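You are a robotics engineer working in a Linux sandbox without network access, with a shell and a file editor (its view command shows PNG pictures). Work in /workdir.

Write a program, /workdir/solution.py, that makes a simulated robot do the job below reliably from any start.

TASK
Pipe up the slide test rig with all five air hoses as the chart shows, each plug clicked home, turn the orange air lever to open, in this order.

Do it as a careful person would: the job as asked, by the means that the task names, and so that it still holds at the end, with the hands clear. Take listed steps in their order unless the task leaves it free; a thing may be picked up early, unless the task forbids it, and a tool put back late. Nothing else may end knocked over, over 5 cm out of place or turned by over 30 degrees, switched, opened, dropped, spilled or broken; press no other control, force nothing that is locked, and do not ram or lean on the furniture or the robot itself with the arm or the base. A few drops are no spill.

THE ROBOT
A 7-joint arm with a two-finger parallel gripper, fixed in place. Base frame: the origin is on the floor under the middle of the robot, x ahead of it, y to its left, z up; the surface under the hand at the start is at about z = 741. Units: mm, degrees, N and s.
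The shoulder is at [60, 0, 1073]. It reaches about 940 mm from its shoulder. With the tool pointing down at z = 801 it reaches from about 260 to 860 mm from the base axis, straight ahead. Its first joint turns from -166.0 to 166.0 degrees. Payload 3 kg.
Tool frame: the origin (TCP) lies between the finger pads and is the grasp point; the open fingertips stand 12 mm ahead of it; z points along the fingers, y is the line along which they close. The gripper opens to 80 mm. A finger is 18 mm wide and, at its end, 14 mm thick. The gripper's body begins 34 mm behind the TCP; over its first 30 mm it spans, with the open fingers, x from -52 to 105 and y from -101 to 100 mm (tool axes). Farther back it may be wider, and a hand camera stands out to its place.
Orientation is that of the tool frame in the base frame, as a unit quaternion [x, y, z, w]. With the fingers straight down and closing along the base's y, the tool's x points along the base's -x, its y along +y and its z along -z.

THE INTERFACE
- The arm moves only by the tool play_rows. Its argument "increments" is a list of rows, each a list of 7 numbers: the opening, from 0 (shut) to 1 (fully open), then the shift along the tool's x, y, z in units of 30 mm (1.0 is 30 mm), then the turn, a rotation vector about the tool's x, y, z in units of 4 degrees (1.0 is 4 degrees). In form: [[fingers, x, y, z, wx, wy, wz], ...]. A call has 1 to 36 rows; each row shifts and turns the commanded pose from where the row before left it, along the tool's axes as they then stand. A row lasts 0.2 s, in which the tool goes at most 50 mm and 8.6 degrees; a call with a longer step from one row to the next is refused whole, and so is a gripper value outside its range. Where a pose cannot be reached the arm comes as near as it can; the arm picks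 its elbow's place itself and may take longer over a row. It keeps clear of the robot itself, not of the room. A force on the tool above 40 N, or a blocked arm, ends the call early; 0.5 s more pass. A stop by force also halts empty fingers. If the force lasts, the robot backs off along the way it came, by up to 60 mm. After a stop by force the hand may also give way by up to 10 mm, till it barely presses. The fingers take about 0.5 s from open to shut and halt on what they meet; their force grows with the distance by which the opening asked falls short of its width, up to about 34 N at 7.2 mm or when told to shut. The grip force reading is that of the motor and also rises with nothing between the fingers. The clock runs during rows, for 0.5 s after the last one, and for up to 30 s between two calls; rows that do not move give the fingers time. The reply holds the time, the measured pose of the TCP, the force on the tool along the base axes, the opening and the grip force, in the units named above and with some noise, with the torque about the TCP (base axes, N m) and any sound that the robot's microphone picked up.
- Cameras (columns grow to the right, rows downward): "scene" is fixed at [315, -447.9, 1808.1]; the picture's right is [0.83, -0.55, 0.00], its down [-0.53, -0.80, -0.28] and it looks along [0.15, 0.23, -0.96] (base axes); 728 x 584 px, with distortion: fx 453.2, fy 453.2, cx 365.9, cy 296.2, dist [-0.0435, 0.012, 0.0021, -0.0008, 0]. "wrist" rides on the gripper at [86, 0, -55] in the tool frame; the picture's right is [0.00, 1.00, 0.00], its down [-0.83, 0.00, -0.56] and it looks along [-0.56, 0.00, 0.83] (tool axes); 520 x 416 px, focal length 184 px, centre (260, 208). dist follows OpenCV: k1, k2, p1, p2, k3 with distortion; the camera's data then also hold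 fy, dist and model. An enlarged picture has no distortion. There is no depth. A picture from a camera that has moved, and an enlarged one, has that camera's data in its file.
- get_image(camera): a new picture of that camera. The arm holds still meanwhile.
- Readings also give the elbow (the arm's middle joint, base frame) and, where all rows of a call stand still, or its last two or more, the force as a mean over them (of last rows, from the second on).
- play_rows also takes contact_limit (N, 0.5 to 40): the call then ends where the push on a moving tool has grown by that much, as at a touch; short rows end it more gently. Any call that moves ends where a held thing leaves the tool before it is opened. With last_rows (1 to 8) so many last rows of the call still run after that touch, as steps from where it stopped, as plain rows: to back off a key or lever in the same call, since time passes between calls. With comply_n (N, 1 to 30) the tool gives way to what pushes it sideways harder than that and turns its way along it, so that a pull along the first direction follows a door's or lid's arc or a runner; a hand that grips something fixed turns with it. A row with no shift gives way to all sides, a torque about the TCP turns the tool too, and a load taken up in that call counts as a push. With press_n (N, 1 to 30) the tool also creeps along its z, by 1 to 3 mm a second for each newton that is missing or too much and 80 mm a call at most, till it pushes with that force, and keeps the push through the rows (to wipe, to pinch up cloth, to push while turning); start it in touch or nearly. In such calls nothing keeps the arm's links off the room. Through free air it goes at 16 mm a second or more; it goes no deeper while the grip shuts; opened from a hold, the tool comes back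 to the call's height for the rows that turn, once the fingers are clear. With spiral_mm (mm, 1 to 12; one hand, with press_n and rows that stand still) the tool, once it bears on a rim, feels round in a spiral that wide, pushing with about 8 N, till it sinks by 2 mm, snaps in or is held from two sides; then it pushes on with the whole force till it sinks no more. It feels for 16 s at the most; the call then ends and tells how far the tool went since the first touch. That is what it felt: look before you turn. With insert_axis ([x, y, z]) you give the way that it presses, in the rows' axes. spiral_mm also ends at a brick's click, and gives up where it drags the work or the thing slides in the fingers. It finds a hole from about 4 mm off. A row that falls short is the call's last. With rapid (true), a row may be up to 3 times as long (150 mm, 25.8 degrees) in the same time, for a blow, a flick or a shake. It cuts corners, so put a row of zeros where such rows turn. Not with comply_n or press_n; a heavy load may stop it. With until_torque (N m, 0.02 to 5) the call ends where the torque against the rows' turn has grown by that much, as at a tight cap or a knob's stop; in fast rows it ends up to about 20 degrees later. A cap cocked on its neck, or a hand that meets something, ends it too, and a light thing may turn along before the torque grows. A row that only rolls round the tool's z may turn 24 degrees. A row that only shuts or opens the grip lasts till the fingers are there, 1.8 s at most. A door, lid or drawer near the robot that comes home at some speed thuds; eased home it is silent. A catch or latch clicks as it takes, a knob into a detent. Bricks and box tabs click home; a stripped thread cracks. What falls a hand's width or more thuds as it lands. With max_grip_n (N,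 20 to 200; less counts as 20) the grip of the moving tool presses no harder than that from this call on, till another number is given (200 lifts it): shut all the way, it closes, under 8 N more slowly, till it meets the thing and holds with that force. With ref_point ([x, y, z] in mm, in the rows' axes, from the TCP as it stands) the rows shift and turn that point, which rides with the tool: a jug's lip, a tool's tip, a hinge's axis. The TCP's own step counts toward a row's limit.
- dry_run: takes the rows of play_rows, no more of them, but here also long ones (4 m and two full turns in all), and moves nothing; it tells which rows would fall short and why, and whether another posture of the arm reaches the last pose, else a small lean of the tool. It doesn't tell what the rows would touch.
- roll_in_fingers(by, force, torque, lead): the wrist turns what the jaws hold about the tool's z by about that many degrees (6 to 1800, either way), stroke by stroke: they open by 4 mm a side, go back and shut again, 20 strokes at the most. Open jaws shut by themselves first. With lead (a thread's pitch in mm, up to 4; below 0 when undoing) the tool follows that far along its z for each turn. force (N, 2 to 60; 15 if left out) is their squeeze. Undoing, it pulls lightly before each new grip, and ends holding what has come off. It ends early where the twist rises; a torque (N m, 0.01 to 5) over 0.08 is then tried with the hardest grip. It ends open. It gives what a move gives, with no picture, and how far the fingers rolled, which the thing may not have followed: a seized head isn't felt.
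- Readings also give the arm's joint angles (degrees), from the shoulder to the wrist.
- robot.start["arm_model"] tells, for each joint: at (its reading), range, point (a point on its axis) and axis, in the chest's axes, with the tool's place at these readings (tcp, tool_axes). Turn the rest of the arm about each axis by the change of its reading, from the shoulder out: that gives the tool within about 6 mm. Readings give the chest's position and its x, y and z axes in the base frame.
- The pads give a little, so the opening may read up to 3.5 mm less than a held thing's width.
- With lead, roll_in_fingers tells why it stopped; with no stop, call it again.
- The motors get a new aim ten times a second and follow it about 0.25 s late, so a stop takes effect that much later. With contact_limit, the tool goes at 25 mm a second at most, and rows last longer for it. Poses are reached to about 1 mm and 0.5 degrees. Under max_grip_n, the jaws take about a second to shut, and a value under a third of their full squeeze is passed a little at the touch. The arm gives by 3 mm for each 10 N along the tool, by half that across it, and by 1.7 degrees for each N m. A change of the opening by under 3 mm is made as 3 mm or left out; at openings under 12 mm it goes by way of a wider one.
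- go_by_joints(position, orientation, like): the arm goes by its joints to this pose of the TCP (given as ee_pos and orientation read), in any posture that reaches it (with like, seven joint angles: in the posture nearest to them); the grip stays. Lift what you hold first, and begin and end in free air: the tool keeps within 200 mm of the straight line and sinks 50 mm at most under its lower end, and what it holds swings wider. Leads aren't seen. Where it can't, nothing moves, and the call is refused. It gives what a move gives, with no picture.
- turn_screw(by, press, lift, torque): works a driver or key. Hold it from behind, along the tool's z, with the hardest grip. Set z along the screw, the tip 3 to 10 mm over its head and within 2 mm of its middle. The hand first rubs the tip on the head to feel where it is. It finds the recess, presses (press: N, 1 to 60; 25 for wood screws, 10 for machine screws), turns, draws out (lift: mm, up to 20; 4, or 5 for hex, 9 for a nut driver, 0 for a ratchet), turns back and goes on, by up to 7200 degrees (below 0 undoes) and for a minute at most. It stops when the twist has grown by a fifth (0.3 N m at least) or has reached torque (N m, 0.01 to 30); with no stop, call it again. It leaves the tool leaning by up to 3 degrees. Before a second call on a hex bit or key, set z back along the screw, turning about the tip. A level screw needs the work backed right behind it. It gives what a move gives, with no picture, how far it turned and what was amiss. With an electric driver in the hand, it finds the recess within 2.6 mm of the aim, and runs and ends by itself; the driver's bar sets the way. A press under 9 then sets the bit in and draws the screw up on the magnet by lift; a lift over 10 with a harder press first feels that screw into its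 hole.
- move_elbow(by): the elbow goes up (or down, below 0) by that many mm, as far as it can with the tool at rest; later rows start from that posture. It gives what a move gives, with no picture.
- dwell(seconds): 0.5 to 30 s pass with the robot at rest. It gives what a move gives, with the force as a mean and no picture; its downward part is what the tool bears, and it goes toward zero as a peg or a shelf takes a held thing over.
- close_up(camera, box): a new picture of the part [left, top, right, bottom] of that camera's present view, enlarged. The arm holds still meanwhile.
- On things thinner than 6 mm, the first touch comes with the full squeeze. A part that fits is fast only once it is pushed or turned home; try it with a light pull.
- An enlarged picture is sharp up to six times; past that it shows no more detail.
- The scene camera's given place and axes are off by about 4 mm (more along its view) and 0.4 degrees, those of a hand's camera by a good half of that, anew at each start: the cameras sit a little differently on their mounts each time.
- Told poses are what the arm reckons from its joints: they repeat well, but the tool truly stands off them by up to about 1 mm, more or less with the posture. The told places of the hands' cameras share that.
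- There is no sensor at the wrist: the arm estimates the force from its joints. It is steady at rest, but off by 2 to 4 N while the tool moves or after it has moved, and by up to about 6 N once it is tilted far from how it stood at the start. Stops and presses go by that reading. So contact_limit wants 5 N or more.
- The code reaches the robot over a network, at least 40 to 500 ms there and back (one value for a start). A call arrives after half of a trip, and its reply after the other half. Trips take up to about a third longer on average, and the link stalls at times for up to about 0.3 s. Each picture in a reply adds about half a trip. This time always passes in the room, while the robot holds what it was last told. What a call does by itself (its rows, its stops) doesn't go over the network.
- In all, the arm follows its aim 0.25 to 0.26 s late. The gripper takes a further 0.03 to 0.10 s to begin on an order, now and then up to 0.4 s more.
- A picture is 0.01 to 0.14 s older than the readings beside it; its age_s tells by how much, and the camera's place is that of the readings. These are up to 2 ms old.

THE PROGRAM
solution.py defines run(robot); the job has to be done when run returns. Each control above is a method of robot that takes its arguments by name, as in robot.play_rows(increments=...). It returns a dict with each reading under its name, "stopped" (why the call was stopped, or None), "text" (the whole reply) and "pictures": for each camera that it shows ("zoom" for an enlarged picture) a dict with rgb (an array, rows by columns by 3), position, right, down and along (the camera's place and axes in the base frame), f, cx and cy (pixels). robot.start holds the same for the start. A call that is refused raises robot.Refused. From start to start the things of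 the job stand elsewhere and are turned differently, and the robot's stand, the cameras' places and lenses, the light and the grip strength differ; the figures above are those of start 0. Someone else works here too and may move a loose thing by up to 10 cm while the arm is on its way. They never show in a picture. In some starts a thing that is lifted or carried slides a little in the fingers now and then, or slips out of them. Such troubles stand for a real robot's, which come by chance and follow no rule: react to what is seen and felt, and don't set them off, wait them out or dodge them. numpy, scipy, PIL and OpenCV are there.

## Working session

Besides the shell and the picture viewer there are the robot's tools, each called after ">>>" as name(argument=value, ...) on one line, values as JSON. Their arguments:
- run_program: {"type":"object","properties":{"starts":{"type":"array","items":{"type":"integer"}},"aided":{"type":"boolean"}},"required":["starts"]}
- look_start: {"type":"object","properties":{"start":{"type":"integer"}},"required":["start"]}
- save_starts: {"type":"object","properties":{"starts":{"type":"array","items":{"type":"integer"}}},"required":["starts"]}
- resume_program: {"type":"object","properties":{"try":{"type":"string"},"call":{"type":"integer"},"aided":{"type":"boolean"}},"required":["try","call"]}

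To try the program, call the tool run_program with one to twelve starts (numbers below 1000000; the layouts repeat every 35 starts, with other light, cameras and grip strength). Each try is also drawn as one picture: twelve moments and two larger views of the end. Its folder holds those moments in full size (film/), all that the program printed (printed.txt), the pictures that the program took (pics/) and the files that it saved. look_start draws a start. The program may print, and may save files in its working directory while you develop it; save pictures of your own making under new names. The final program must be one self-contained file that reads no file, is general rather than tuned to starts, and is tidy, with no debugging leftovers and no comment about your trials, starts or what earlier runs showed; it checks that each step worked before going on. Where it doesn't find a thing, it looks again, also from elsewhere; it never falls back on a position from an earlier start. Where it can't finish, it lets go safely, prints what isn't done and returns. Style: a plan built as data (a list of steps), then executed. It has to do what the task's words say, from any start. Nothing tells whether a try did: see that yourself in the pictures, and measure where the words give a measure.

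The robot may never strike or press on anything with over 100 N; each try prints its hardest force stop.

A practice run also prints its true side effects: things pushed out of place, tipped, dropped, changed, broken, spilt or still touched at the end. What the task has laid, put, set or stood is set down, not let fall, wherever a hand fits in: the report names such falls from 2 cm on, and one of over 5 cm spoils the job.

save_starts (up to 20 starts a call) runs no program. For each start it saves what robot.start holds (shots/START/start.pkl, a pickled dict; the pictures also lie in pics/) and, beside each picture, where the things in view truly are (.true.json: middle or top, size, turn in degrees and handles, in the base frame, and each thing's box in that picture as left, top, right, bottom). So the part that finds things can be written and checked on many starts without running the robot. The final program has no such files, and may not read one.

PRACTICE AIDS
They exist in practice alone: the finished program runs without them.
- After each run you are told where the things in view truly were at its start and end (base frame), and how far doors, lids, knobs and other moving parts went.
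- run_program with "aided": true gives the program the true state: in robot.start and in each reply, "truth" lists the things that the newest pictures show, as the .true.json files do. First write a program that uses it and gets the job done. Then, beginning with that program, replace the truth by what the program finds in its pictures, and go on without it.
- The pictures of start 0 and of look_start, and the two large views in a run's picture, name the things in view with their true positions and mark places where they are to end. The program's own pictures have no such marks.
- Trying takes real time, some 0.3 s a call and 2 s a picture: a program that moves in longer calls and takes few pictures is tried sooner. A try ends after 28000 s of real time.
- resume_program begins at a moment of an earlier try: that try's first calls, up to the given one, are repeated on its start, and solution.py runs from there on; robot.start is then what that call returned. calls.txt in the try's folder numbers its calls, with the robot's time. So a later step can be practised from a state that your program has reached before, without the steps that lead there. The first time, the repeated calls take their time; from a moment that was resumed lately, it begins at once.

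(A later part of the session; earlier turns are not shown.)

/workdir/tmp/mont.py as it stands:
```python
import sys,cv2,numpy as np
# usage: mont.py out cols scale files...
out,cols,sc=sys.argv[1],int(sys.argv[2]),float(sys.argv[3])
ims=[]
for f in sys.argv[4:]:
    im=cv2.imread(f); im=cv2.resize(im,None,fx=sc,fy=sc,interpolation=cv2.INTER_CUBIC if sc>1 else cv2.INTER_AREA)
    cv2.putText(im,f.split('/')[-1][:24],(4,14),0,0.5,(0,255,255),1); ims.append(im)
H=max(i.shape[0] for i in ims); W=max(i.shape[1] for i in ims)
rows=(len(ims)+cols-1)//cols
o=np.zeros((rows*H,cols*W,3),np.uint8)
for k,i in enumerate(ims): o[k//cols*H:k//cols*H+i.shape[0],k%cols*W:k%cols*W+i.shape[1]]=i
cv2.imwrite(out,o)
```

>>> run_program(starts=[6], aided=true)

```text
start 6: the program ran to its end; ended at 41 s after 34 calls; force stops 0; side effects: none; picture: runs/006_start6/film.png
truly, at the start (base frame, mm): red air hose middle [288.0, -57.0, 739.0]; red hose plug middle [324.0, -231.0, 748.0], turned -159.0 degrees; red hose plug middle [365.0, -215.0, 748.0], turned -159.0 degrees; yellow air hose middle [390.0, 15.0, 744.0]; yellow hose plug middle [441.0, -113.0, 748.0], turned -149.0 degrees; yellow hose plug middle [479.0, -90.0, 748.0], turned -149.0 degrees; blue air hose middle [482.0, 107.0, 745.0]; blue hose plug middle [474.0, 4.0, 748.0], turned -172.0 degrees; blue hose plug middle [518.0, 10.0, 748.0], turned -172.0 degrees; yellow air hose middle [473.0, -379.0, 744.0]; yellow hose plug middle [456.0, -243.0, 748.0], turned -2.0 degrees; yellow hose plug middle [500.0, -244.0, 748.0], turned -2.0 degrees; blue air hose middle [526.0, -473.0, 745.0]; blue hose plug middle [510.0, -371.0, 748.0], turned -4.0 degrees; blue hose plug middle [554.0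, -374.0, 748.0], turned -4.0 degrees; orange air lever middle [636.0, 104.0, 836.0], turned to 0.0 degrees (shut 0.0, open 90.0)
truly, at the end (base frame, mm): red air hose middle [288.0, -57.0, 739.0]; red hose plug middle [324.0, -231.0, 748.0], turned -159.0 degrees; red hose plug middle [365.0, -215.0, 748.0], turned -159.0 degrees; yellow air hose middle [390.0, 15.0, 744.0]; yellow hose plug middle [442.0, -113.0, 748.0], turned -149.0 degrees; yellow hose plug middle [479.0, -90.0, 749.0], turned -149.0 degrees; blue air hose middle [470.0, -22.0, 755.0]; blue hose plug middle [597.0, -40.0, 782.0], turned -90.0 degrees; blue hose plug middle [522.0, 9.0, 748.0], turned -124.0 degrees; yellow air hose middle [473.0, -379.0, 744.0]; yellow hose plug middle [456.0, -243.0, 748.0], turned -2.0 degrees; yellow hose plug middle [500.0, -244.0, 748.0], turned -2.0 degrees; blue air hose middle [526.0, -473.0, 745.0]; blue hose plug middle [510.0, -371.0, 748.0], turned -4.0 degrees; blue hose plug middle [554.0, -374.0, 748.0], turned -4.0 degrees; orange air lever middle [636.0, 104.0, 836.0], turned to 0.0 degrees (shut 0.0, open 90.0)
truly, parts that move: orange air lever turns from 0 (shut) to 90 (open) degrees: 0 at the start, 0 to 0 on the way, 0 at the end
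 6.1, 139.2, -31.0, -0.7, 19.8] 
move [580.   -40.   789.42] err [-0.1   0.2  -0.42] [ 0.13 -0.17 -0.1 ] F [-1.0, -1.4, 0.3] w 11.8 31.0 j [-16.6, 26.9, 6.3, 138.8, -30.9, -0.5, 19.7] 
move [582.   -40.   789.42] err [-1.4  -0.5  -0.32] [-0.26  0.41  0.2 ] F [-4.4, -3.8, -0.2] w 11.8 31.2 j [-16.8, 26.8, 6.6, 138.4, -30.8, 0.7, 19.3] 
move [584.   -40.   789.42] err [-0.9  -0.3  -0.32] [ 0.04  0.18 -0.34] F [-7.3, -5.1, 0.1] w 11.8 31.3 j [-16.8, 27.1, 6.7, 138.0, -30.5, 0.5, 19.6] 
move [586.   -40.   789.42] err [-1.2  -0.8  -0.22] [-0.11  0.3  -0.01] F [-12.4, -6.4, 0.0] w 11.8 30.9 j [-16.9, 27.2, 6.8, 137.7, -30.5, 0.9, 19.3] 
move [588.   -40.   789.42] err [-2.1  -0.5  -0.32] [-0.21  0.41 -0.14] F [-16.8, -7.3, 0.5] w 11.8 31.0 j [-16.9, 27.3, 7.0, 137.4, -30.4, 1.2, 19.3] 
move [590.   -40.   789.42] err [-0.2  -0.6  -0.32] [ 0.13 -0.29 -0.1 ] F [-18.5, -7.5, 1.3] w 11.8 30.9 j [-17.2, 27.9, 7.2, 136.9, -30.3, 0.6, 19.1] 
move [592.   -40.   789.42] err [-2.1  -0.6  -0.12] [-0.1   0.3  -0.13] F [-21.9, -9.4, 0.2] w 11.8 30.7 j [-17.4, 27.7, 7.5, 136.7, -30.1, 1.6, 19.0] 
move [594.   -40.   789.42] err [-4.1  -0.6  -0.12] [0.23 0.18 0.03] F [-32.6, -10.6, 2.5] w 11.8 31.2 j [-18.0, 27.9, 8.1, 136.6, -30.0, 1.4, 18.5] 
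   T blue hose plug [597.0, -40.0, 782.0] -90.0 90 
   T blue hose plug [522.0, 9.0, 748.0] -124.0 90 
   T blue hose plug [510.0, -371.0, 748.0] -4.0 90 
   T blue hose plug [554.0, -374.0, 748.0] -4.0 90 
grip [590.8, -40.7, 788.8] 23.8 0.0 [-0.3, -2.3, 0.8]
move [580.8 -40.7 848.8] err [9.3 4.  2.2] [-0.01 -1.28  0.92] F [-1.2, -0.8, -0.6] w 23.8 0.2 j [-27.8, 18.3, 19.5, 140.4, -24.2, 7.0, 12.8] 
   T blue hose plug [597.0, -40.0, 782.0] -90.0 90 
   T blue hose plug [522.0, 9.0, 748.0] -124.0 90 
   T blue hose plug [510.0, -371.0, 748.0] -4.0 90 
   T blue hose plug [554.0, -374.0, 748.0] -4.0 90 
move [ 400. -250. 1000.] err [ 0.1  0.9 -0.2] [ 0.23 -0.11  0.11] F [0.3, -1.3, -0.9] w 23.8 0.2 j [-59.7, -17.6, 23.4, 147.5, 9.4, 49.1, -43.5] 
   T blue air hose [470.0, -22.0, 755.0] None None [[424.0, 6.0, 748.0], [415.0, -58.0, 746.0], [576.0, -40.0, 782.0], [505.0, 20.0, 748.0]]
   T blue hose plug [597.0, -40.0, 782.0] -90.0 90 
   T blue hose plug [522.0, 9.0, 748.0] -124.0 90 
   T blue air hose [526.0, -473.0, 745.0] None None [[507.0, -537.0, 744.0], [538.0, -536.0, 744.0], [553.0, -395.0, 748.0], [509.0, -392.0, 748.0]]
   T blue hose plug [510.0, -371.0, 748.0] -4.0 90 
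   T blue hose plug [554.0, -374.0, 748.0] -4.0 90
```

```bash
cd /workdir; head -26 runs/006_start6/printed.txt | cut -c1-260| grep -v -E "\-37[14]"; python3 tmp/mont.py tmp/m.png 4 0.8 runs/006_start6/pics/*zoom.png
```

```text
move [ 450. -100.  950.] err [ 0.   0.4 -0.3] [ 0.    0.23 -0.23] F [0.5, -1.9, -0.2] w 80.0 0.0 j [-7.1, -13.7, -7.5, 153.8, -2.8, 39.9, -12.1] 
move [473.16   9.94 816.42] err [ 0.14 -1.04  0.28] [ 0.09 -0.14  0.2 ] F [0.7, -0.9, -1.3] w 28.3 0.1 j [23.4, 11.5, -21.3, 151.8, -34.6, 19.1, 117.4] 
move [473.16   9.94 764.42] err [ 0.14  0.06 -0.12] [ 0.02 -0.06  0.27] F [-1.4, -2.0, 0.2] w 28.3 0.1 j [29.5, 23.1, -26.1, 149.7, -31.1, 9.9, 117.6] 
move [473.16   9.94 751.42] err [ 0.04 -0.04  5.08] [-0.06 -0.04 -0.23] F [-2.0, -1.0, 0.2] w 28.5 0.8 j [33.3, 25.4, -28.5, 149.8, -24.2, 8.0, 113.3] stopped in row 5: the force on the tool changed by as much a
   | ee_pos: [473.2, 9.9, 756.5] / contact_force: [-2.0, -1.0, 0.2] / moment: [0.12, 0.03, 0.3] / grip_width: 28.5 / grip_force: 0.8 / stopped in row 5: the force on the tool changed by as much as was asked; the commanded pose now lies on the row's line, as fa
move [473.16   9.94 756.42] err [0.14 0.06 0.08] [-0.06 -0.04 -0.23] F [-1.7, -1.3, -0.4] w 28.3 0.0 j [33.2, 25.4, -28.5, 149.8, -24.3, 8.0, 113.4] 
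grip [473.3, 10.0, 756.5] 28.3 0.0 [-1.7, -1.3, -0.5]
grip [473.3, 10.0, 756.5] 11.8 30.8 [-2.0, -1.3, -0.6]
move [473.16   9.94 816.42] err [-0.46  0.26 -0.12] [-0.08  0.18  0.23] F [-0.8, -0.1, -1.0] w 11.8 30.8 j [50.0, 15.0, -44.1, 153.1, -16.8, 16.5, 104.8] 
   T blue hose plug [474.0, 4.0, 808.0] -172.0 90 
   T blue hose plug [519.0, 10.0, 748.0] -172.0 90 
move [530.   -40.   819.42] err [ 0.3  -0.6  -0.02] [ 0.13 -0.17 -0.1 ] F [-0.8, 0.1, 0.8] w 11.8 31.3 j [-20.9, 17.3, 9.1, 149.2, -31.3, -1.3, 18.9] 
move [555.   -40.   789.42] err [ 0.8   0.9  -0.22] [-0.29 -0.17  0.42] F [-1.6, -1.3, -0.4] w 11.8 31.0 j [-13.5, 24.8, 2.4, 143.0, -32.4, -3.2, 20.8] 
grip [555.6, -39.2, 789.5] 11.8 30.9 [-1.7, -1.0, -0.7]
   T blue hose plug [563.0, -38.0, 782.0] -90.0 90 
   T blue hose plug [522.0, 9.0, 748.0] -124.0 90 
move [575.   -40.   789.42] err [-0.1  -0.4   0.18] [ 0.24  0.3  -0.08] F [-0.5, -0.8, 0.1] w 11.8 31.3 j [-17.3, 26.3, 6.8, 139.5, -30.9, -0.1, 19.5] 
grip [574.9, -40.4, 789.5] 11.8 30.9 [-0.5, -0.6, -0.1]
   T blue hose plug [582.0, -39.0, 782.0] -90.0 90 
   T blue hose plug [522.0, 9.0, 748.0] -124.0 90 
```

View /workdir/tmp/m.png

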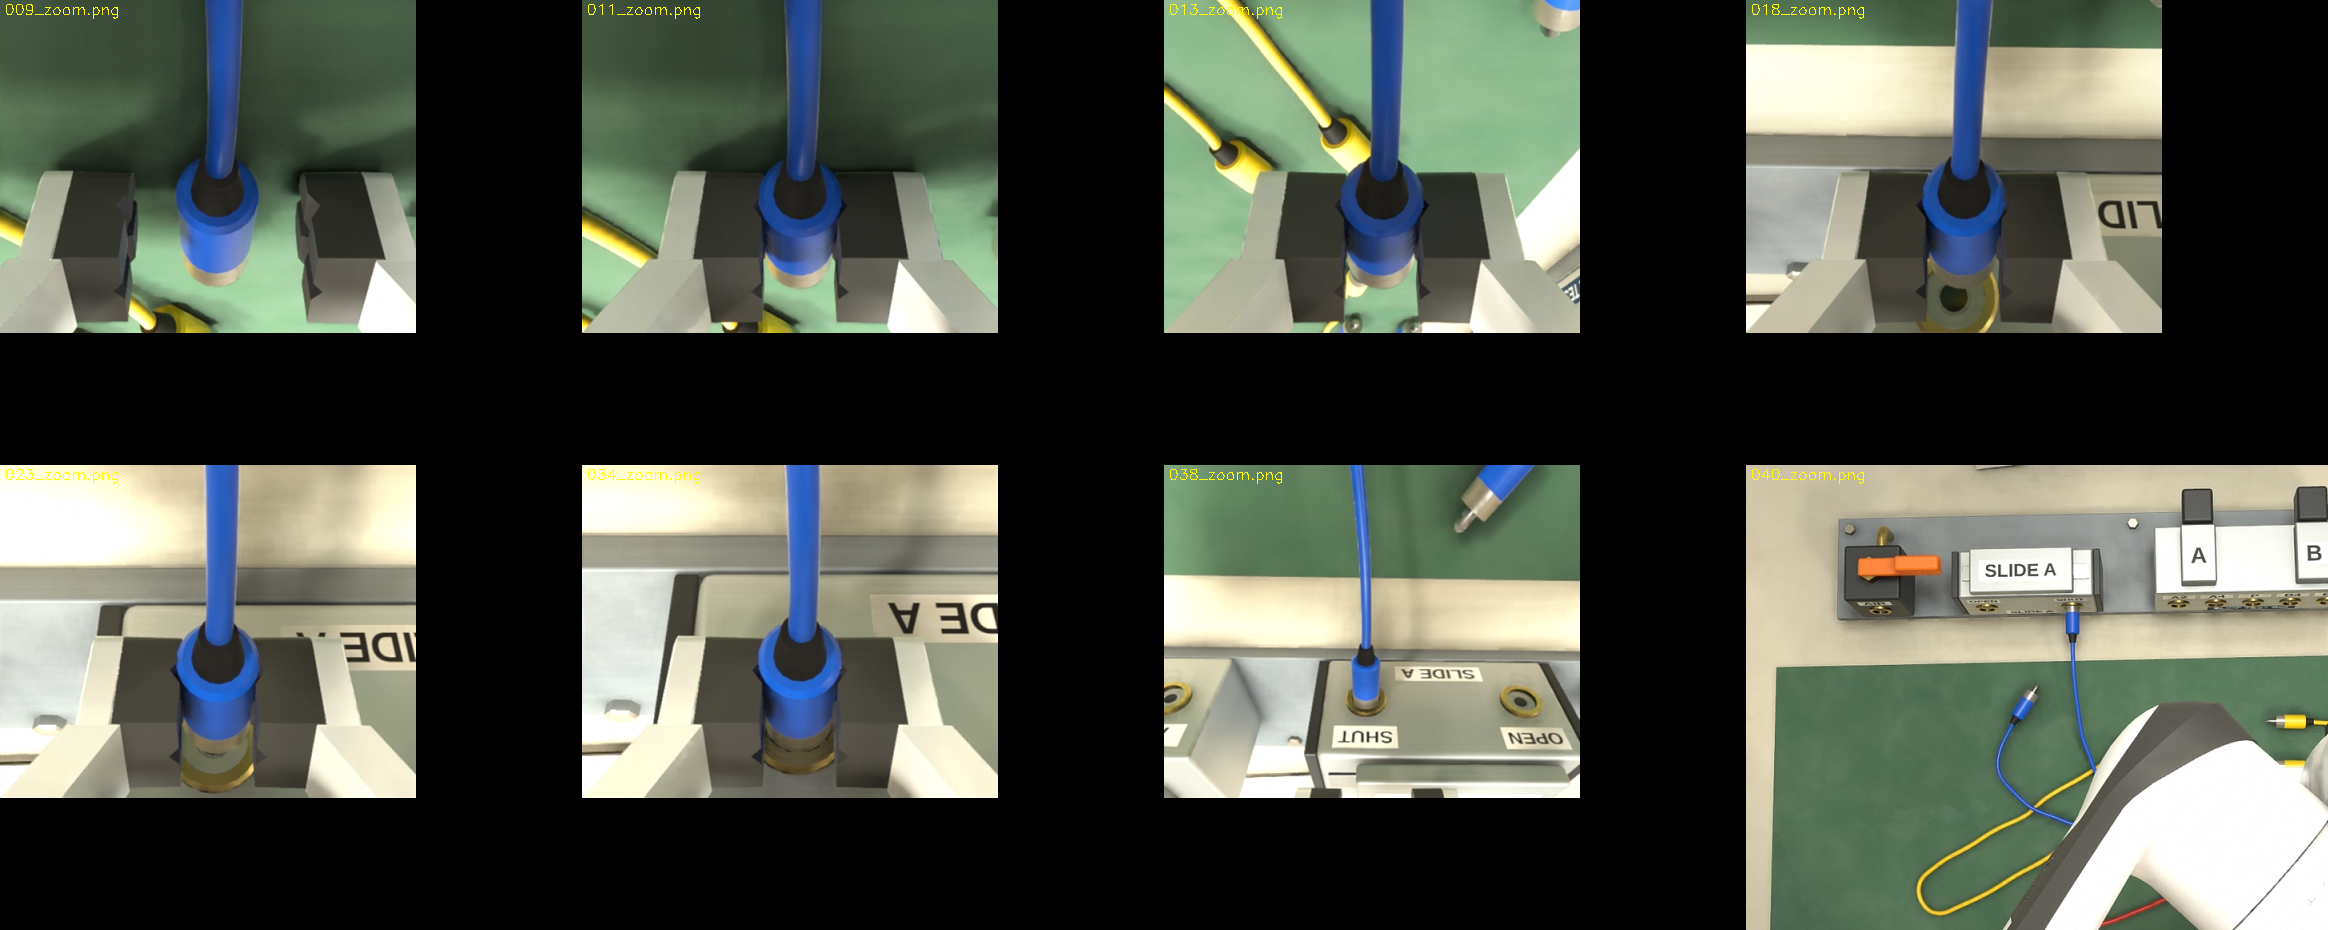

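```bash
cd /workdir; sed -n 14,24p runs/006_start6/calls.txt
cat > tmp/lib1.py <<'E'
import numpy as np, pickle
from scipy.spatial.transform import Rotation as Rot
np.set_printoptions(precision=2,suppress=True,linewidth=200)
class Arm:
    def __init__(s,robot,g=None):
        s.r=robot; s.last=robot.start; s.g=(1.0 if robot.start['grip_width']>70 else 0.0) if g is None else g
        s.p,s.R=s.pose()
    def pose(s):
        return np.array(s.last['ee_pos'],float),Rot.from_quat(s.last['orientation']).as_matrix()
    def rows(s,p,R,step=40,ang=7):
        p0,R0=s.p,s.R
        rv=Rot.from_matrix(R0.T@R).as_rotvec()
        n=int(max(1,np.ceil(np.linalg.norm(p-p0)/step),np.ceil(np.degrees(np.linalg.norm(rv))/ang)))
        out=[]
        for i in range(n):
            Ri=R0@Rot.from_rotvec(rv*i/n).as_matrix()
            out.append([s.g,*(Ri.T@(p-p0)/n/30),*(np.degrees(rv)/n/4)])
        return [[float(v) for v in r] for r in out]
    def move(s,p,R=None,step=40,ang=7,g=None,v=True,still=0,**kw):
        p=np.array(p,float); R=s.R if R is None else R
        if g is not None: s.g=g
        rows=s.rows(p,R,step,ang)+[[s.g,0,0,0,0,0,0]]*still
        while rows:
            s.last=s.r.play_rows(increments=rows[:36],**kw); rows=rows[36:]
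            if s.last['stopped']: break
        q,Q=s.pose()
        s.p,s.R=(q,Q) if s.last['stopped'] or 'press_n' in kw or 'comply_n' in kw else (p,R)
        if v: print('move',p,'err',q-p,np.degrees(Rot.from_matrix(Q@R.T).as_rotvec()).round(1),'F',s.last['contact_force'],'w',s.last['grip_width'],extra(s.last))
        return s.last
    def grip(s,g,n=1,**kw):
        s.g=g
        s.last=s.r.play_rows(increments=[[g,0,0,0,0,0,0]]*n,**kw)
        print('grip',s.last['ee_pos'],s.last['grip_width'],s.last['grip_force'],s.last['contact_force'],extra(s.last))
def ori(yaw,tilt=0):
    return Rot.from_euler('z',yaw,degrees=True).as_matrix()@Rot.from_euler('y',-tilt,degrees=True).as_matrix()@np.diag([-1.,1,-1])
def tr(r,col=''):
    for t in r['truth']:
        if col in t['name'] and 'lever' not in t['name'] and 'chart' not in t['name']: print('   T',t['name'],t['centre'],t.get('yaw'),t.get('tilt'),t.get('corners',''))
def extra(r):
    return ' / '.join(l for l in r['text'].split('\n') if not l.startswith(('chest','elbow','joint','orient','stops so','time','ee_pos','contact_f','moment','grip_','mean force')))
E
cat tmp/lib1.py > solution.py; cat >> solution.py <<'E'
def run(robot):
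    a=Arm(robot)
    R=ori(0,15); z=789.4; y=-41.2
    def T(): 
        print('     ',[(t['centre'],t['yaw'],t['tilt']) for t in robot.get_image(camera='wrist')['truth'] if t['name']=='blue hose plug'][0])
    a.move([575,y,z],R,still=3)
    for x in range(578,600,2):
        a.move([x,y,z],R,still=2)
        if a.last['contact_force'][0]<-24: break
    print(a.last['text']); print(a.last.keys()); T()
    for x in range(x-2,570,-2):
        a.move([x,y,z],R,still=2)
        if a.last['contact_force'][0]>24: break
    T()
E
```

```text
14 20.7 s play_rows
15 21.1 s close_up
16 21.6 s get_image
17 22.8 s play_rows
18 23.9 s play_rows
19 24.2 s close_up
20 25.4 s play_rows
21 26.5 s play_rows
22 27.6 s play_rows
23 28.6 s play_rows
24 29.7 s play_rows
```

>>> resume_program(try="runs/006_start6", call=17, aided=true)

```text
start 6: the program ran to its end; ended at 60 s after 27 calls; force stops 0; side effects: ah blue1 hose a is still touched; picture: runs/007_start6/film.png
truly, at the start (base frame, mm): red air hose middle [288.0, -57.0, 739.0]; red hose plug middle [324.0, -231.0, 748.0], turned -159.0 degrees; red hose plug middle [365.0, -215.0, 748.0], turned -159.0 degrees; yellow air hose middle [390.0, 15.0, 744.0]; yellow hose plug middle [441.0, -113.0, 748.0], turned -149.0 degrees; yellow hose plug middle [479.0, -90.0, 748.0], turned -149.0 degrees; blue air hose middle [482.0, 107.0, 745.0]; blue hose plug middle [474.0, 4.0, 748.0], turned -172.0 degrees; blue hose plug middle [518.0, 10.0, 748.0], turned -172.0 degrees; yellow air hose middle [473.0, -379.0, 744.0]; yellow hose plug middle [456.0, -243.0, 748.0], turned -2.0 degrees; yellow hose plug middle [500.0, -244.0, 748.0], turned -2.0 degrees; blue air hose middle [526.0, -473.0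, 745.0]; blue hose plug middle [510.0, -371.0, 748.0], turned -4.0 degrees; blue hose plug middle [554.0, -374.0, 748.0], turned -4.0 degrees; orange air lever middle [636.0, 104.0, 836.0], turned to 0.0 degrees (shut 0.0, open 90.0)
truly, at the end (base frame, mm): red air hose middle [288.0, -57.0, 739.0]; red hose plug middle [324.0, -231.0, 748.0], turned -159.0 degrees; red hose plug middle [365.0, -215.0, 748.0], turned -159.0 degrees; yellow air hose middle [388.0, 14.0, 744.0]; yellow hose plug middle [479.0, -90.0, 748.0], turned -149.0 degrees; blue air hose middle [462.0, -26.0, 754.0]; blue hose plug middle [579.0, -41.0, 782.0], turned -90.0 degrees; blue hose plug middle [522.0, 9.0, 748.0], turned -124.0 degrees; yellow air hose middle [473.0, -379.0, 744.0]; yellow hose plug middle [456.0, -243.0, 748.0], turned -2.0 degrees; yellow hose plug middle [500.0, -244.0, 748.0], turned -2.0 degrees; blue air hose middle [526.0, -473.0, 745.0]; blue hose plug middle [510.0, -371.0, 748.0], turned -4.0 degrees; blue hose plug middle [554.0, -374.0, 748.0], turned -4.0 degrees; orange air lever middle [636.0, 104.0, 836.0], turned to 0.0 degrees (shut 0.0, open 90.0); hose chart middle [875.0, -144.0, 873.0], turned -85.0 degrees
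truly, parts that move: orange air lever turns from 0 (shut) to 90 (open) degrees: 0 at the start, 0 to 0 on the way, 0 at the end
1  0.1 -0.1] F [-11.0, -0.8, 3.7] w 11.8 
move [590.  -41.2 789.4] err [-5.1  0.6 -0.6] [ 0.1  0.1 -0.1] F [-13.9, -0.6, 3.9] w 11.8 
move [592.  -41.2 789.4] err [-6.2  0.4 -1.3] [ 0.1  0.3 -0.1] F [-16.9, -0.3, 3.0] w 11.8 
move [594.  -41.2 789.4] err [-4.2  0.6 -1.1] [ 0.1  0.3 -0.2] F [-12.5, -0.1, 1.9] w 11.8 heard: snap
move [596.  -41.2 789.4] err [-6.2  0.6 -1.1] [ 0.1  0.4 -0.2] F [-17.5, -0.1, 3.1] w 11.8 
move [598.  -41.2 789.4] err [-8.1  0.6 -1. ] [ 0.1  0.6 -0.2] F [-22.9, 0.0, 4.9] w 11.8 
time: 40.3
ee_pos: [589.9, -40.6, 788.4]
orientation: [0.002, 0.992, 0.001, 0.125]
contact_force: [-22.9, 0.0, 4.9]
mean force: [-22.96, 0.0, 4.92]
moment: [0.02, 0.13, -0.03]
grip_width: 11.8
grip_force: 30.9
joint angles: [-18.2, 27.9, 8.3, 136.5, -29.9, 2.0, 18.6]
elbow: [272.9, -56.9, 1314.1]
joints allow a turn about the tool's z of: [180.0, -260.0]
chest position: [-0.7, -0.0, 1073.0]
chest axes: [[1.0, 0.0, 0.0006], [0.0, 1.0, 0.0], [-0.0006, 0.0, 1.0]]
dict_keys(['stopped', 'text', 'time', 'ee_pos', 'orientation', 'contact_force', 'mean force', 'moment', 'grip_width', 'grip_force', 'joint angles', 'elbow', "joints allow a turn about the tool's z of", 'chest position', 'chest axes', 'truth', 'pictures'])
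      ([597.0, -40.0, 781.0], -90.0, 92)
move [596.  -41.2 789.4] err [-6.1  0.6 -1. ] [ 0.1  0.5 -0.1] F [-17.3, -0.2, 3.4] w 11.8 
move [594.  -41.2 789.4] err [-4.1  0.6 -1.1] [ 0.1  0.3 -0.2] F [-11.8, -0.1, 1.6] w 11.8 
move [592.  -41.2 789.4] err [-2.2  0.6 -1. ] [ 0.2  0.2 -0.1] F [-6.4, -0.3, 0.3] w 11.8 
move [590.  -41.2 789.4] err [-0.2  0.5 -0.9] [ 0.2 -0.1  0. ] F [-0.7, 1.9, -1.1] w 11.8 
move [588.  -41.2 789.4] err [ 1.5  0.4 -0.6] [ 0.2 -0.3  0. ] F [4.1, 2.0, -2.4] w 11.8 
move [586.  -41.2 789.4] err [ 2.7  0.5 -0.6] [ 0.2 -0.5  0. ] F [7.4, 1.7, -2.0] w 11.8 
move [584.  -41.2 789.4] err [ 3.1  0.3 -0.6] [ 0.2 -0.5  0. ] F [8.4, 2.0, -2.0] w 11.8 
move [582.  -41.2 789.4] err [-0.6  0.3 -0.6] [ 0.2 -0.2  0. ] F [-0.7, 0.8, 1.5] w 11.8 heard: pop
move [580.  -41.2 789.4] err [ 0.5  0.4 -0.8] [ 0.2 -0.2  0. ] F [0.2, 0.6, 1.1] w 11.8 
move [578.  -41.2 789.4] err [-0.2 -0.4 -0.9] [ 0.2 -0.2  0. ] F [0.6, 0.6, 2.1] w 11.8 
move [576.  -41.2 789.4] err [-0.2 -0.2 -0.8] [ 0.2 -0.2  0. ] F [0.2, 0.1, 2.1] w 11.8 
move [574.  -41.2 789.4] err [ 0.  -0.3 -0.9] [ 0.2 -0.2  0. ] F [-0.1, -0.2, 1.8] w 11.8 
move [572.  -41.2 789.4] err [ 0.3 -0.4  0. ] [ 0.2 -0.2  0. ] F [-0.7, -0.7, 1.4] w 11.8 
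      ([579.0, -41.0, 782.0], -90.0, 91)
```

```bash
cd /workdir; cat tmp/lib1.py > solution.py; cat >> solution.py <<'E'
def run(robot):
    a=Arm(robot)
    R=ori(0,15); z0=789.2; y0=-40.7
    def T(): 
        return [(t['centre'],t['yaw'],t['tilt']) for t in robot.get_image(camera='wrist')['truth'] if t['name']=='blue hose plug'][0]
    for dy,dz in [(0,0),(1.5,0),(2.5,0),(3.5,0),(-2.5,0),(0,1.5),(0,2.5),(0,-1.5),(0,-2.5),(0,3.5),(0,-3.5)]:
        y=y0+dy;z=z0+dz
        a.move([572,y,z],R,still=1,v=0); p0=a.pose()[0]
        r=a.move([586,y,z],R,step=3,still=1,v=0); s=f"{dy},{dz} start {p0-[0,y0,z0]} | {a.pose()[0]-[0,y0,z0]} {r['contact_force']}"
        if a.pose()[0][0]>582.5:
            r=a.move([598,y,z],R,step=3,still=1,v=0); s+=f" | {a.pose()[0]-[0,y0,z0]} {r['contact_force']} {extra(r)}"
        r=a.move([572,y,z],R,step=6,v=0)
        print(s,extra(r),T())
    for dy,dz in [(0,0),(3.5,0),(0,3.5)]:
        y=y0+dy;z=z0+dz
        a.move([577,y,z],R,still=1,v=0)
        t=a.last['time']
        r=a.move([577,y,z],R,press_n=24,spiral_mm=5,insert_axis=[float(v) for v in R.T@[1,0,0]]); print(r['time']-t,T())
        r=a.move([572,y,z],R,step=6); print(T())
E
```

```text
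(no output)
```

>>> resume_program(try="runs/006_start6", call=17, aided=true)

```text
start 6: the program ran to its end; ended at 148 s after 68 calls; force stops 1, the hardest at 42 N; side effects: ah blue1 hose a is still touched; picture: runs/008_start6/film.png
truly, at the start (base frame, mm): red air hose middle [288.0, -57.0, 739.0]; red hose plug middle [324.0, -231.0, 748.0], turned -159.0 degrees; red hose plug middle [365.0, -215.0, 748.0], turned -159.0 degrees; yellow air hose middle [390.0, 15.0, 744.0]; yellow hose plug middle [441.0, -113.0, 748.0], turned -149.0 degrees; yellow hose plug middle [479.0, -90.0, 748.0], turned -149.0 degrees; blue air hose middle [482.0, 107.0, 745.0]; blue hose plug middle [474.0, 4.0, 748.0], turned -172.0 degrees; blue hose plug middle [518.0, 10.0, 748.0], turned -172.0 degrees; yellow air hose middle [473.0, -379.0, 744.0]; yellow hose plug middle [456.0, -243.0, 748.0], turned -2.0 degrees; yellow hose plug middle [500.0, -244.0, 748.0], turned -2.0 degrees; blue air hose middle [526.0, -473.0, 745.0]; blue hose plug middle [510.0, -371.0, 748.0], turned -4.0 degrees; blue hose plug middle [554.0, -374.0, 748.0], turned -4.0 degrees; orange air lever middle [636.0, 104.0, 836.0], turned to 0.0 degrees (shut 0.0, open 90.0)
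truly, at the end (base frame, mm): red air hose middle [288.0, -57.0, 739.0]; red hose plug middle [324.0, -231.0, 748.0], turned -159.0 degrees; red hose plug middle [365.0, -215.0, 748.0], turned -159.0 degrees; yellow air hose middle [387.0, 13.0, 744.0]; yellow hose plug middle [438.0, -115.0, 749.0], turned -138.0 degrees; yellow hose plug middle [478.0, -91.0, 749.0], turned -147.0 degrees; blue air hose middle [462.0, -29.0, 752.0]; blue hose plug middle [579.0, -40.0, 786.0], turned -92.0 degrees; blue hose plug middle [525.0, 9.0, 749.0], turned -118.0 degrees; yellow air hose middle [473.0, -379.0, 744.0]; yellow hose plug middle [456.0, -243.0, 748.0], turned -2.0 degrees; yellow hose plug middle [500.0, -244.0, 748.0], turned -2.0 degrees; blue air hose middle [526.0, -473.0, 745.0]; blue hose plug middle [510.0, -371.0, 748.0], turned -4.0 degrees; blue hose plug middle [554.0, -374.0, 748.0], turned -4.0 degrees; orange air lever middle [636.0, 104.0, 836.0], turned to 0.0 degrees (shut 0.0, open 90.0)
truly, parts that move: orange air lever turns from 0 (shut) to 90 (open) degrees: 0 at the start, 0 to 0 on the way, 0 at the end
79.0, -36.0, 782.0], -90.0, 94)
-2.5,0 start [572.1  -2.4  -0.7] | [583.1  -0.7  -1.4] [-9.2, 2.5, -0.3] | [587.   -0.4  -3. ] [-34.0, 2.5, 5.4]   ([579.0, -42.0, 781.0], -90.0, 98)
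0,1.5 start [573.    0.1   0.5] | [583.3   0.   -2.8] [-7.6, -1.8, -3.0] | [586.9  -0.1  -2.6] [-32.3, -1.0, 2.5]   ([579.0, -40.0, 783.0], -90.0, 97)
0,2.5 start [573.1   0.    1.4] | [583.2  -0.1  -2.3] [-7.7, -0.8, -3.7] | [590.7  -0.2  -1.9] [-19.3, -1.7, -0.8] heard: snap heard: pop ([579.0, -40.0, 783.0], -90.0, 94)
0,-1.5 start [572.6   0.1  -3.2] | [583.8  -0.2  -2.1] [-10.1, 0.8, 1.6] | [586.5  -0.1  -3.5] [-35.9, -0.1, 8.1]   ([579.0, -40.0, 779.0], -91.0, 100)
0,-2.5 start [573.4   0.2  -4.3] | [583.8   0.   -3.8] [-11.5, -0.3, 1.8] | [585.7   0.   -4.6] [-8.2, 0.6, 3.0] stopped in row 5: the force on the tool passed its limit at 42 N (the readings are from after the stop); the commanded pose is now the measured one  ([579.0, -40.0, 779.0], -92.0, 102)
0,3.5 start [573.2   0.    2.6] | [582.3  -0.3   2.2] [-15.8, -0.5, 2.8]  ([579.0, -40.0, 785.0], -92.0, 102)
0,-3.5 start [572.7  -0.1  -4.2] | [584.2  -0.1  -5.1] [-8.8, -0.5, 0.7] | [585.6  -0.4  -4.7] [-38.8, 0.3, 8.7]   ([579.0, -40.0, 778.0], -92.0, 103)
move [577.  -40.7 789.2] err [ 6.9 -0.1 -4.3] [0.1 2.3 0.5] F [-4.9, 0.1, 1.6] w 11.6 the tool went since the first touch: [1.4, 0.1, -2.0] / stopped in row 1: it sank and bears again, or is held from two sides; the commanded pose is now the measured one
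9.0 ([589.0, -40.0, 778.0], -91.0, 100)
move [572.  -40.7 789.2] err [ 1.  -0.7 -0.4] [ 0.1  0.1 -0.1] F [0.1, -1.5, 1.0] w 11.6 
([579.0, -40.0, 782.0], -92.0, 103)
move [577.  -37.2 789.2] err [ 7.1 -3.6 -4.4] [0.1 2.4 0.1] F [-3.9, -0.8, 0.8] w 11.6 the tool went since the first touch: [2.0, -3.1, -3.6] / stopped in row 1: it sank and bears again, or is held from two sides; the commanded pose is now the measured one
10.5 ([590.0, -40.0, 778.0], -92.0, 100)
move [572.  -37.2 789.2] err [ 1.1 -0.4  0.1] [0.1 0.1 0. ] F [1.0, -1.9, 1.3] w 11.6 
([579.0, -37.0, 782.0], -92.0, 103)
move [577.  -40.7 792.7] err [ 7.   0.  -7.8] [-0.   2.5  0.1] F [-5.4, -0.2, 2.0] w 11.6 the tool went since the first touch: [1.7, -0.1, -7.0] / stopped in row 1: it sank and bears again, or is held from two sides; the commanded pose is now the measured one
17.19999999999999 ([590.0, -40.0, 778.0], -92.0, 100)
move [572.  -40.7 792.7] err [ 1.1  0.1 -0.1] [-0.  -0.1  0.2] F [0.4, -0.6, -0.9] w 11.6 
([579.0, -40.0, 786.0], -92.0, 103)
```

```bash
cd /workdir; head -4 runs/008_start6/printed.txt; python3 - <<'E'
import cv2,glob
fs=sorted(glob.glob('runs/008_start6/pics/*wrist.png'))
import numpy as np
print(len(fs))
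ims=[cv2.resize(cv2.imread(f)[215:320,215:305],None,fx=4,fy=4,interpolation=cv2.INTER_CUBIC) for f in fs[-17::3]]
cv2.imwrite('tmp/m.png',np.hstack(ims))
E
```

```text
0,0 start [572.    0.2   0.1] | [582.9  -0.2  -0.2] [-11.1, -1.5, 2.7] | [590.    0.2  -1.5] [-23.6, -1.0, 5.3] heard: snap heard: pop ([579.0, -40.0, 782.0], -90.0, 93)
1.5,0 start [572.5   1.1  -0.7] | [583.5   0.   -1.6] [-9.1, -5.0, 1.5] | [590.3   0.2  -1.4] [-23.3, -5.4, 4.7] heard: snap heard: pop ([579.0, -38.0, 782.0], -90.0, 93)
2.5,0 start [572.5   2.5  -0.5] | [583.2   0.3  -1.6] [-8.8, -6.0, 0.6] | [589.1   0.2  -2.7] [-25.6, -5.0, 2.0]   ([579.0, -37.0, 781.0], -90.0, 94)
3.5,0 start [572.7   3.6  -1. ] | [581.1   3.1  -1.5] [-15.1, -1.8, 2.0]  ([579.0, -36.0, 782.0], -90.0, 94)
17
```

View /workdir/tmp/m.png

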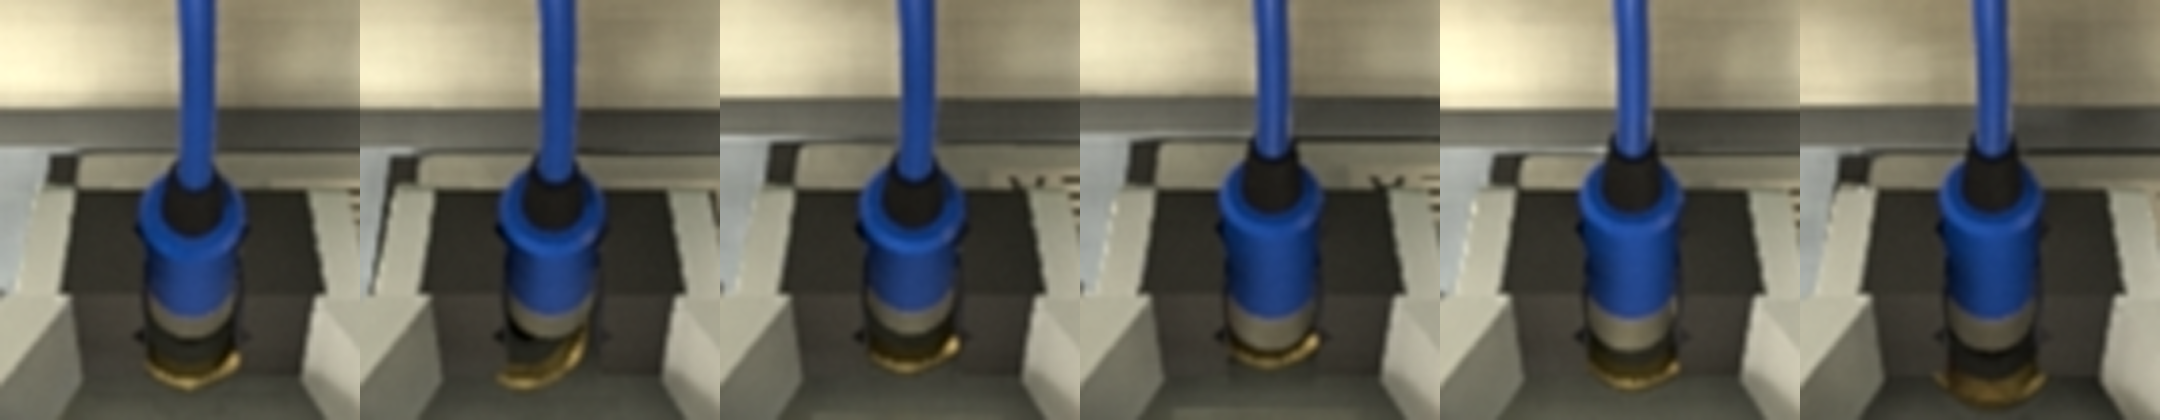

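```bash
cd /workdir; cat tmp/lib1.py > solution.py; cat >> solution.py <<'E'
def run(robot):
    a=Arm(robot); data=[]
    t=robot.start['truth']
    L=[x for x in t if 'lever' in x['name']][0]
    p=np.array(L['pivot']);h=np.array(L['handles'][0]); d=(p-h)[:2]
    yaw=np.round((np.degrees(np.arctan2(d[1],d[0]))-90)/45)*45
    c,s_=np.cos(np.radians(yaw)),np.sin(np.radians(yaw))
    A=np.array([c,s_,0]);U=np.array([-s_,c,0]); O=p*[1,1,0]-26*A-350*U
    W=lambda a_,u,z:O+a_*A+u*U+[0,0,z]
    def shot(tag,box,cam='wrist'):
        r=robot.close_up(camera=cam,box=box); data.append(dict(tag=tag,pic=r['pictures']['zoom'],pos=r['ee_pos'],q=r['orientation'],truth=r['truth'],w=r['grip_width'],O=O,yaw=yaw,j=r['joint angles'])); return r
    a.move(W(-160,50,1070),ori(yaw,-12),v=0)
    t=shot('survey',[20,10,270,210])['truth']; t=t+shot('survey',[250,10,500,210])['truth']
    for u,dy in ((260,0),(0,0),(-170,0),(0,35),(0,-35)):
        a.move(W(-50,u-dy*1.0,860),ori(yaw+dy,15),v=0,still=1); shot('port',[120,60,400,284])
    for col in ('blue','yellow','red'):
        P=min([x for x in t if x['name']==col+' hose plug' and abs((x['yaw']+90-yaw+180)%360-180)<100],key=lambda x:(x['centre']-O)@A,default=None)
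        if P is None or (P['centre']-O)@A>-110: continue
        hd=P['yaw']+90; d=np.array([np.cos(np.radians(hd)),np.sin(np.radians(hd)),0]); R=ori(hd,15)
        g=np.array(P['centre'])-6*d; g[2]=756.5
        a.move(g+[0,0,130],ori(yaw,15),v=0)
        a.move(g+[0,0,60],R,g=0.35,v=0); shot('pre '+col,[180,130,340,258])
        a.move(g+[0,0,8],R,v=0);a.move(g,R,v=0,contact_limit=8); a.grip(0)
        a.move(g+[0,0,60],R,v=0); shot('hand '+col,[208,228,312,311])
        a.move(W(-65,{'blue':70,'yellow':35,'red':350}[col],830),ori(yaw,15),v=0)
        a.move(W(-65,{'blue':70,'yellow':35,'red':350}[col],790),ori(yaw,15),v=0,still=1); shot('front '+col,[205,230,315,318])
        a.move(W(-120,{'blue':70,'yellow':35,'red':350}[col],830),v=0)
        a.move(g+[0,0,60],R,v=0);a.move(g+[0,0,1],R,v=0);a.grip(0.35);a.move(g+[0,0,130],R,v=0); a.move(g+[0,0,130],ori(yaw,15),v=0)
    a.move(W(-160,50,1070),ori(yaw,-12),v=0)
    shot('survey',[20,10,270,210]); shot('survey',[250,10,500,210])
    if abs(O[1]+210)<2 and yaw==0:
        cam=robot.start['pictures']['scene']; P=np.array([520,-110,1050.]); y=P-cam['position'];y/=np.linalg.norm(y)
        z=np.cross(y,[0,1,0]);z/=np.linalg.norm(z); z*=np.sign(z[0]); R=np.column_stack([np.cross(y,z),y,z])
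        a.move(P,ori(0,80)); a.move(P,R if R[1,0]>0 else R*[-1,-1,1])
        q=(P-50*z-cam['position'])@np.array([cam['right'],cam['down'],cam['along']]).T; u,v=q[:2]/q[2]*cam['f']+[cam['cx'],cam['cy']]
        shot('handside',[u-110,v-88,u+110,v+88],'scene')
        a.move(W(-150,0,1000),ori(0,0),v=0)
        for u in (330,100,-150):
            a.move(W(-50,u,930),ori(0,15),v=0); shot('rigtop',[110,60,410,300])
            a.move(W(40,u,1010),ori(0,-10),v=0); shot('rigtop',[110,30,410,270])
    pickle.dump(data,open('data.pkl','wb'))
E
```

```text
(no output)
```

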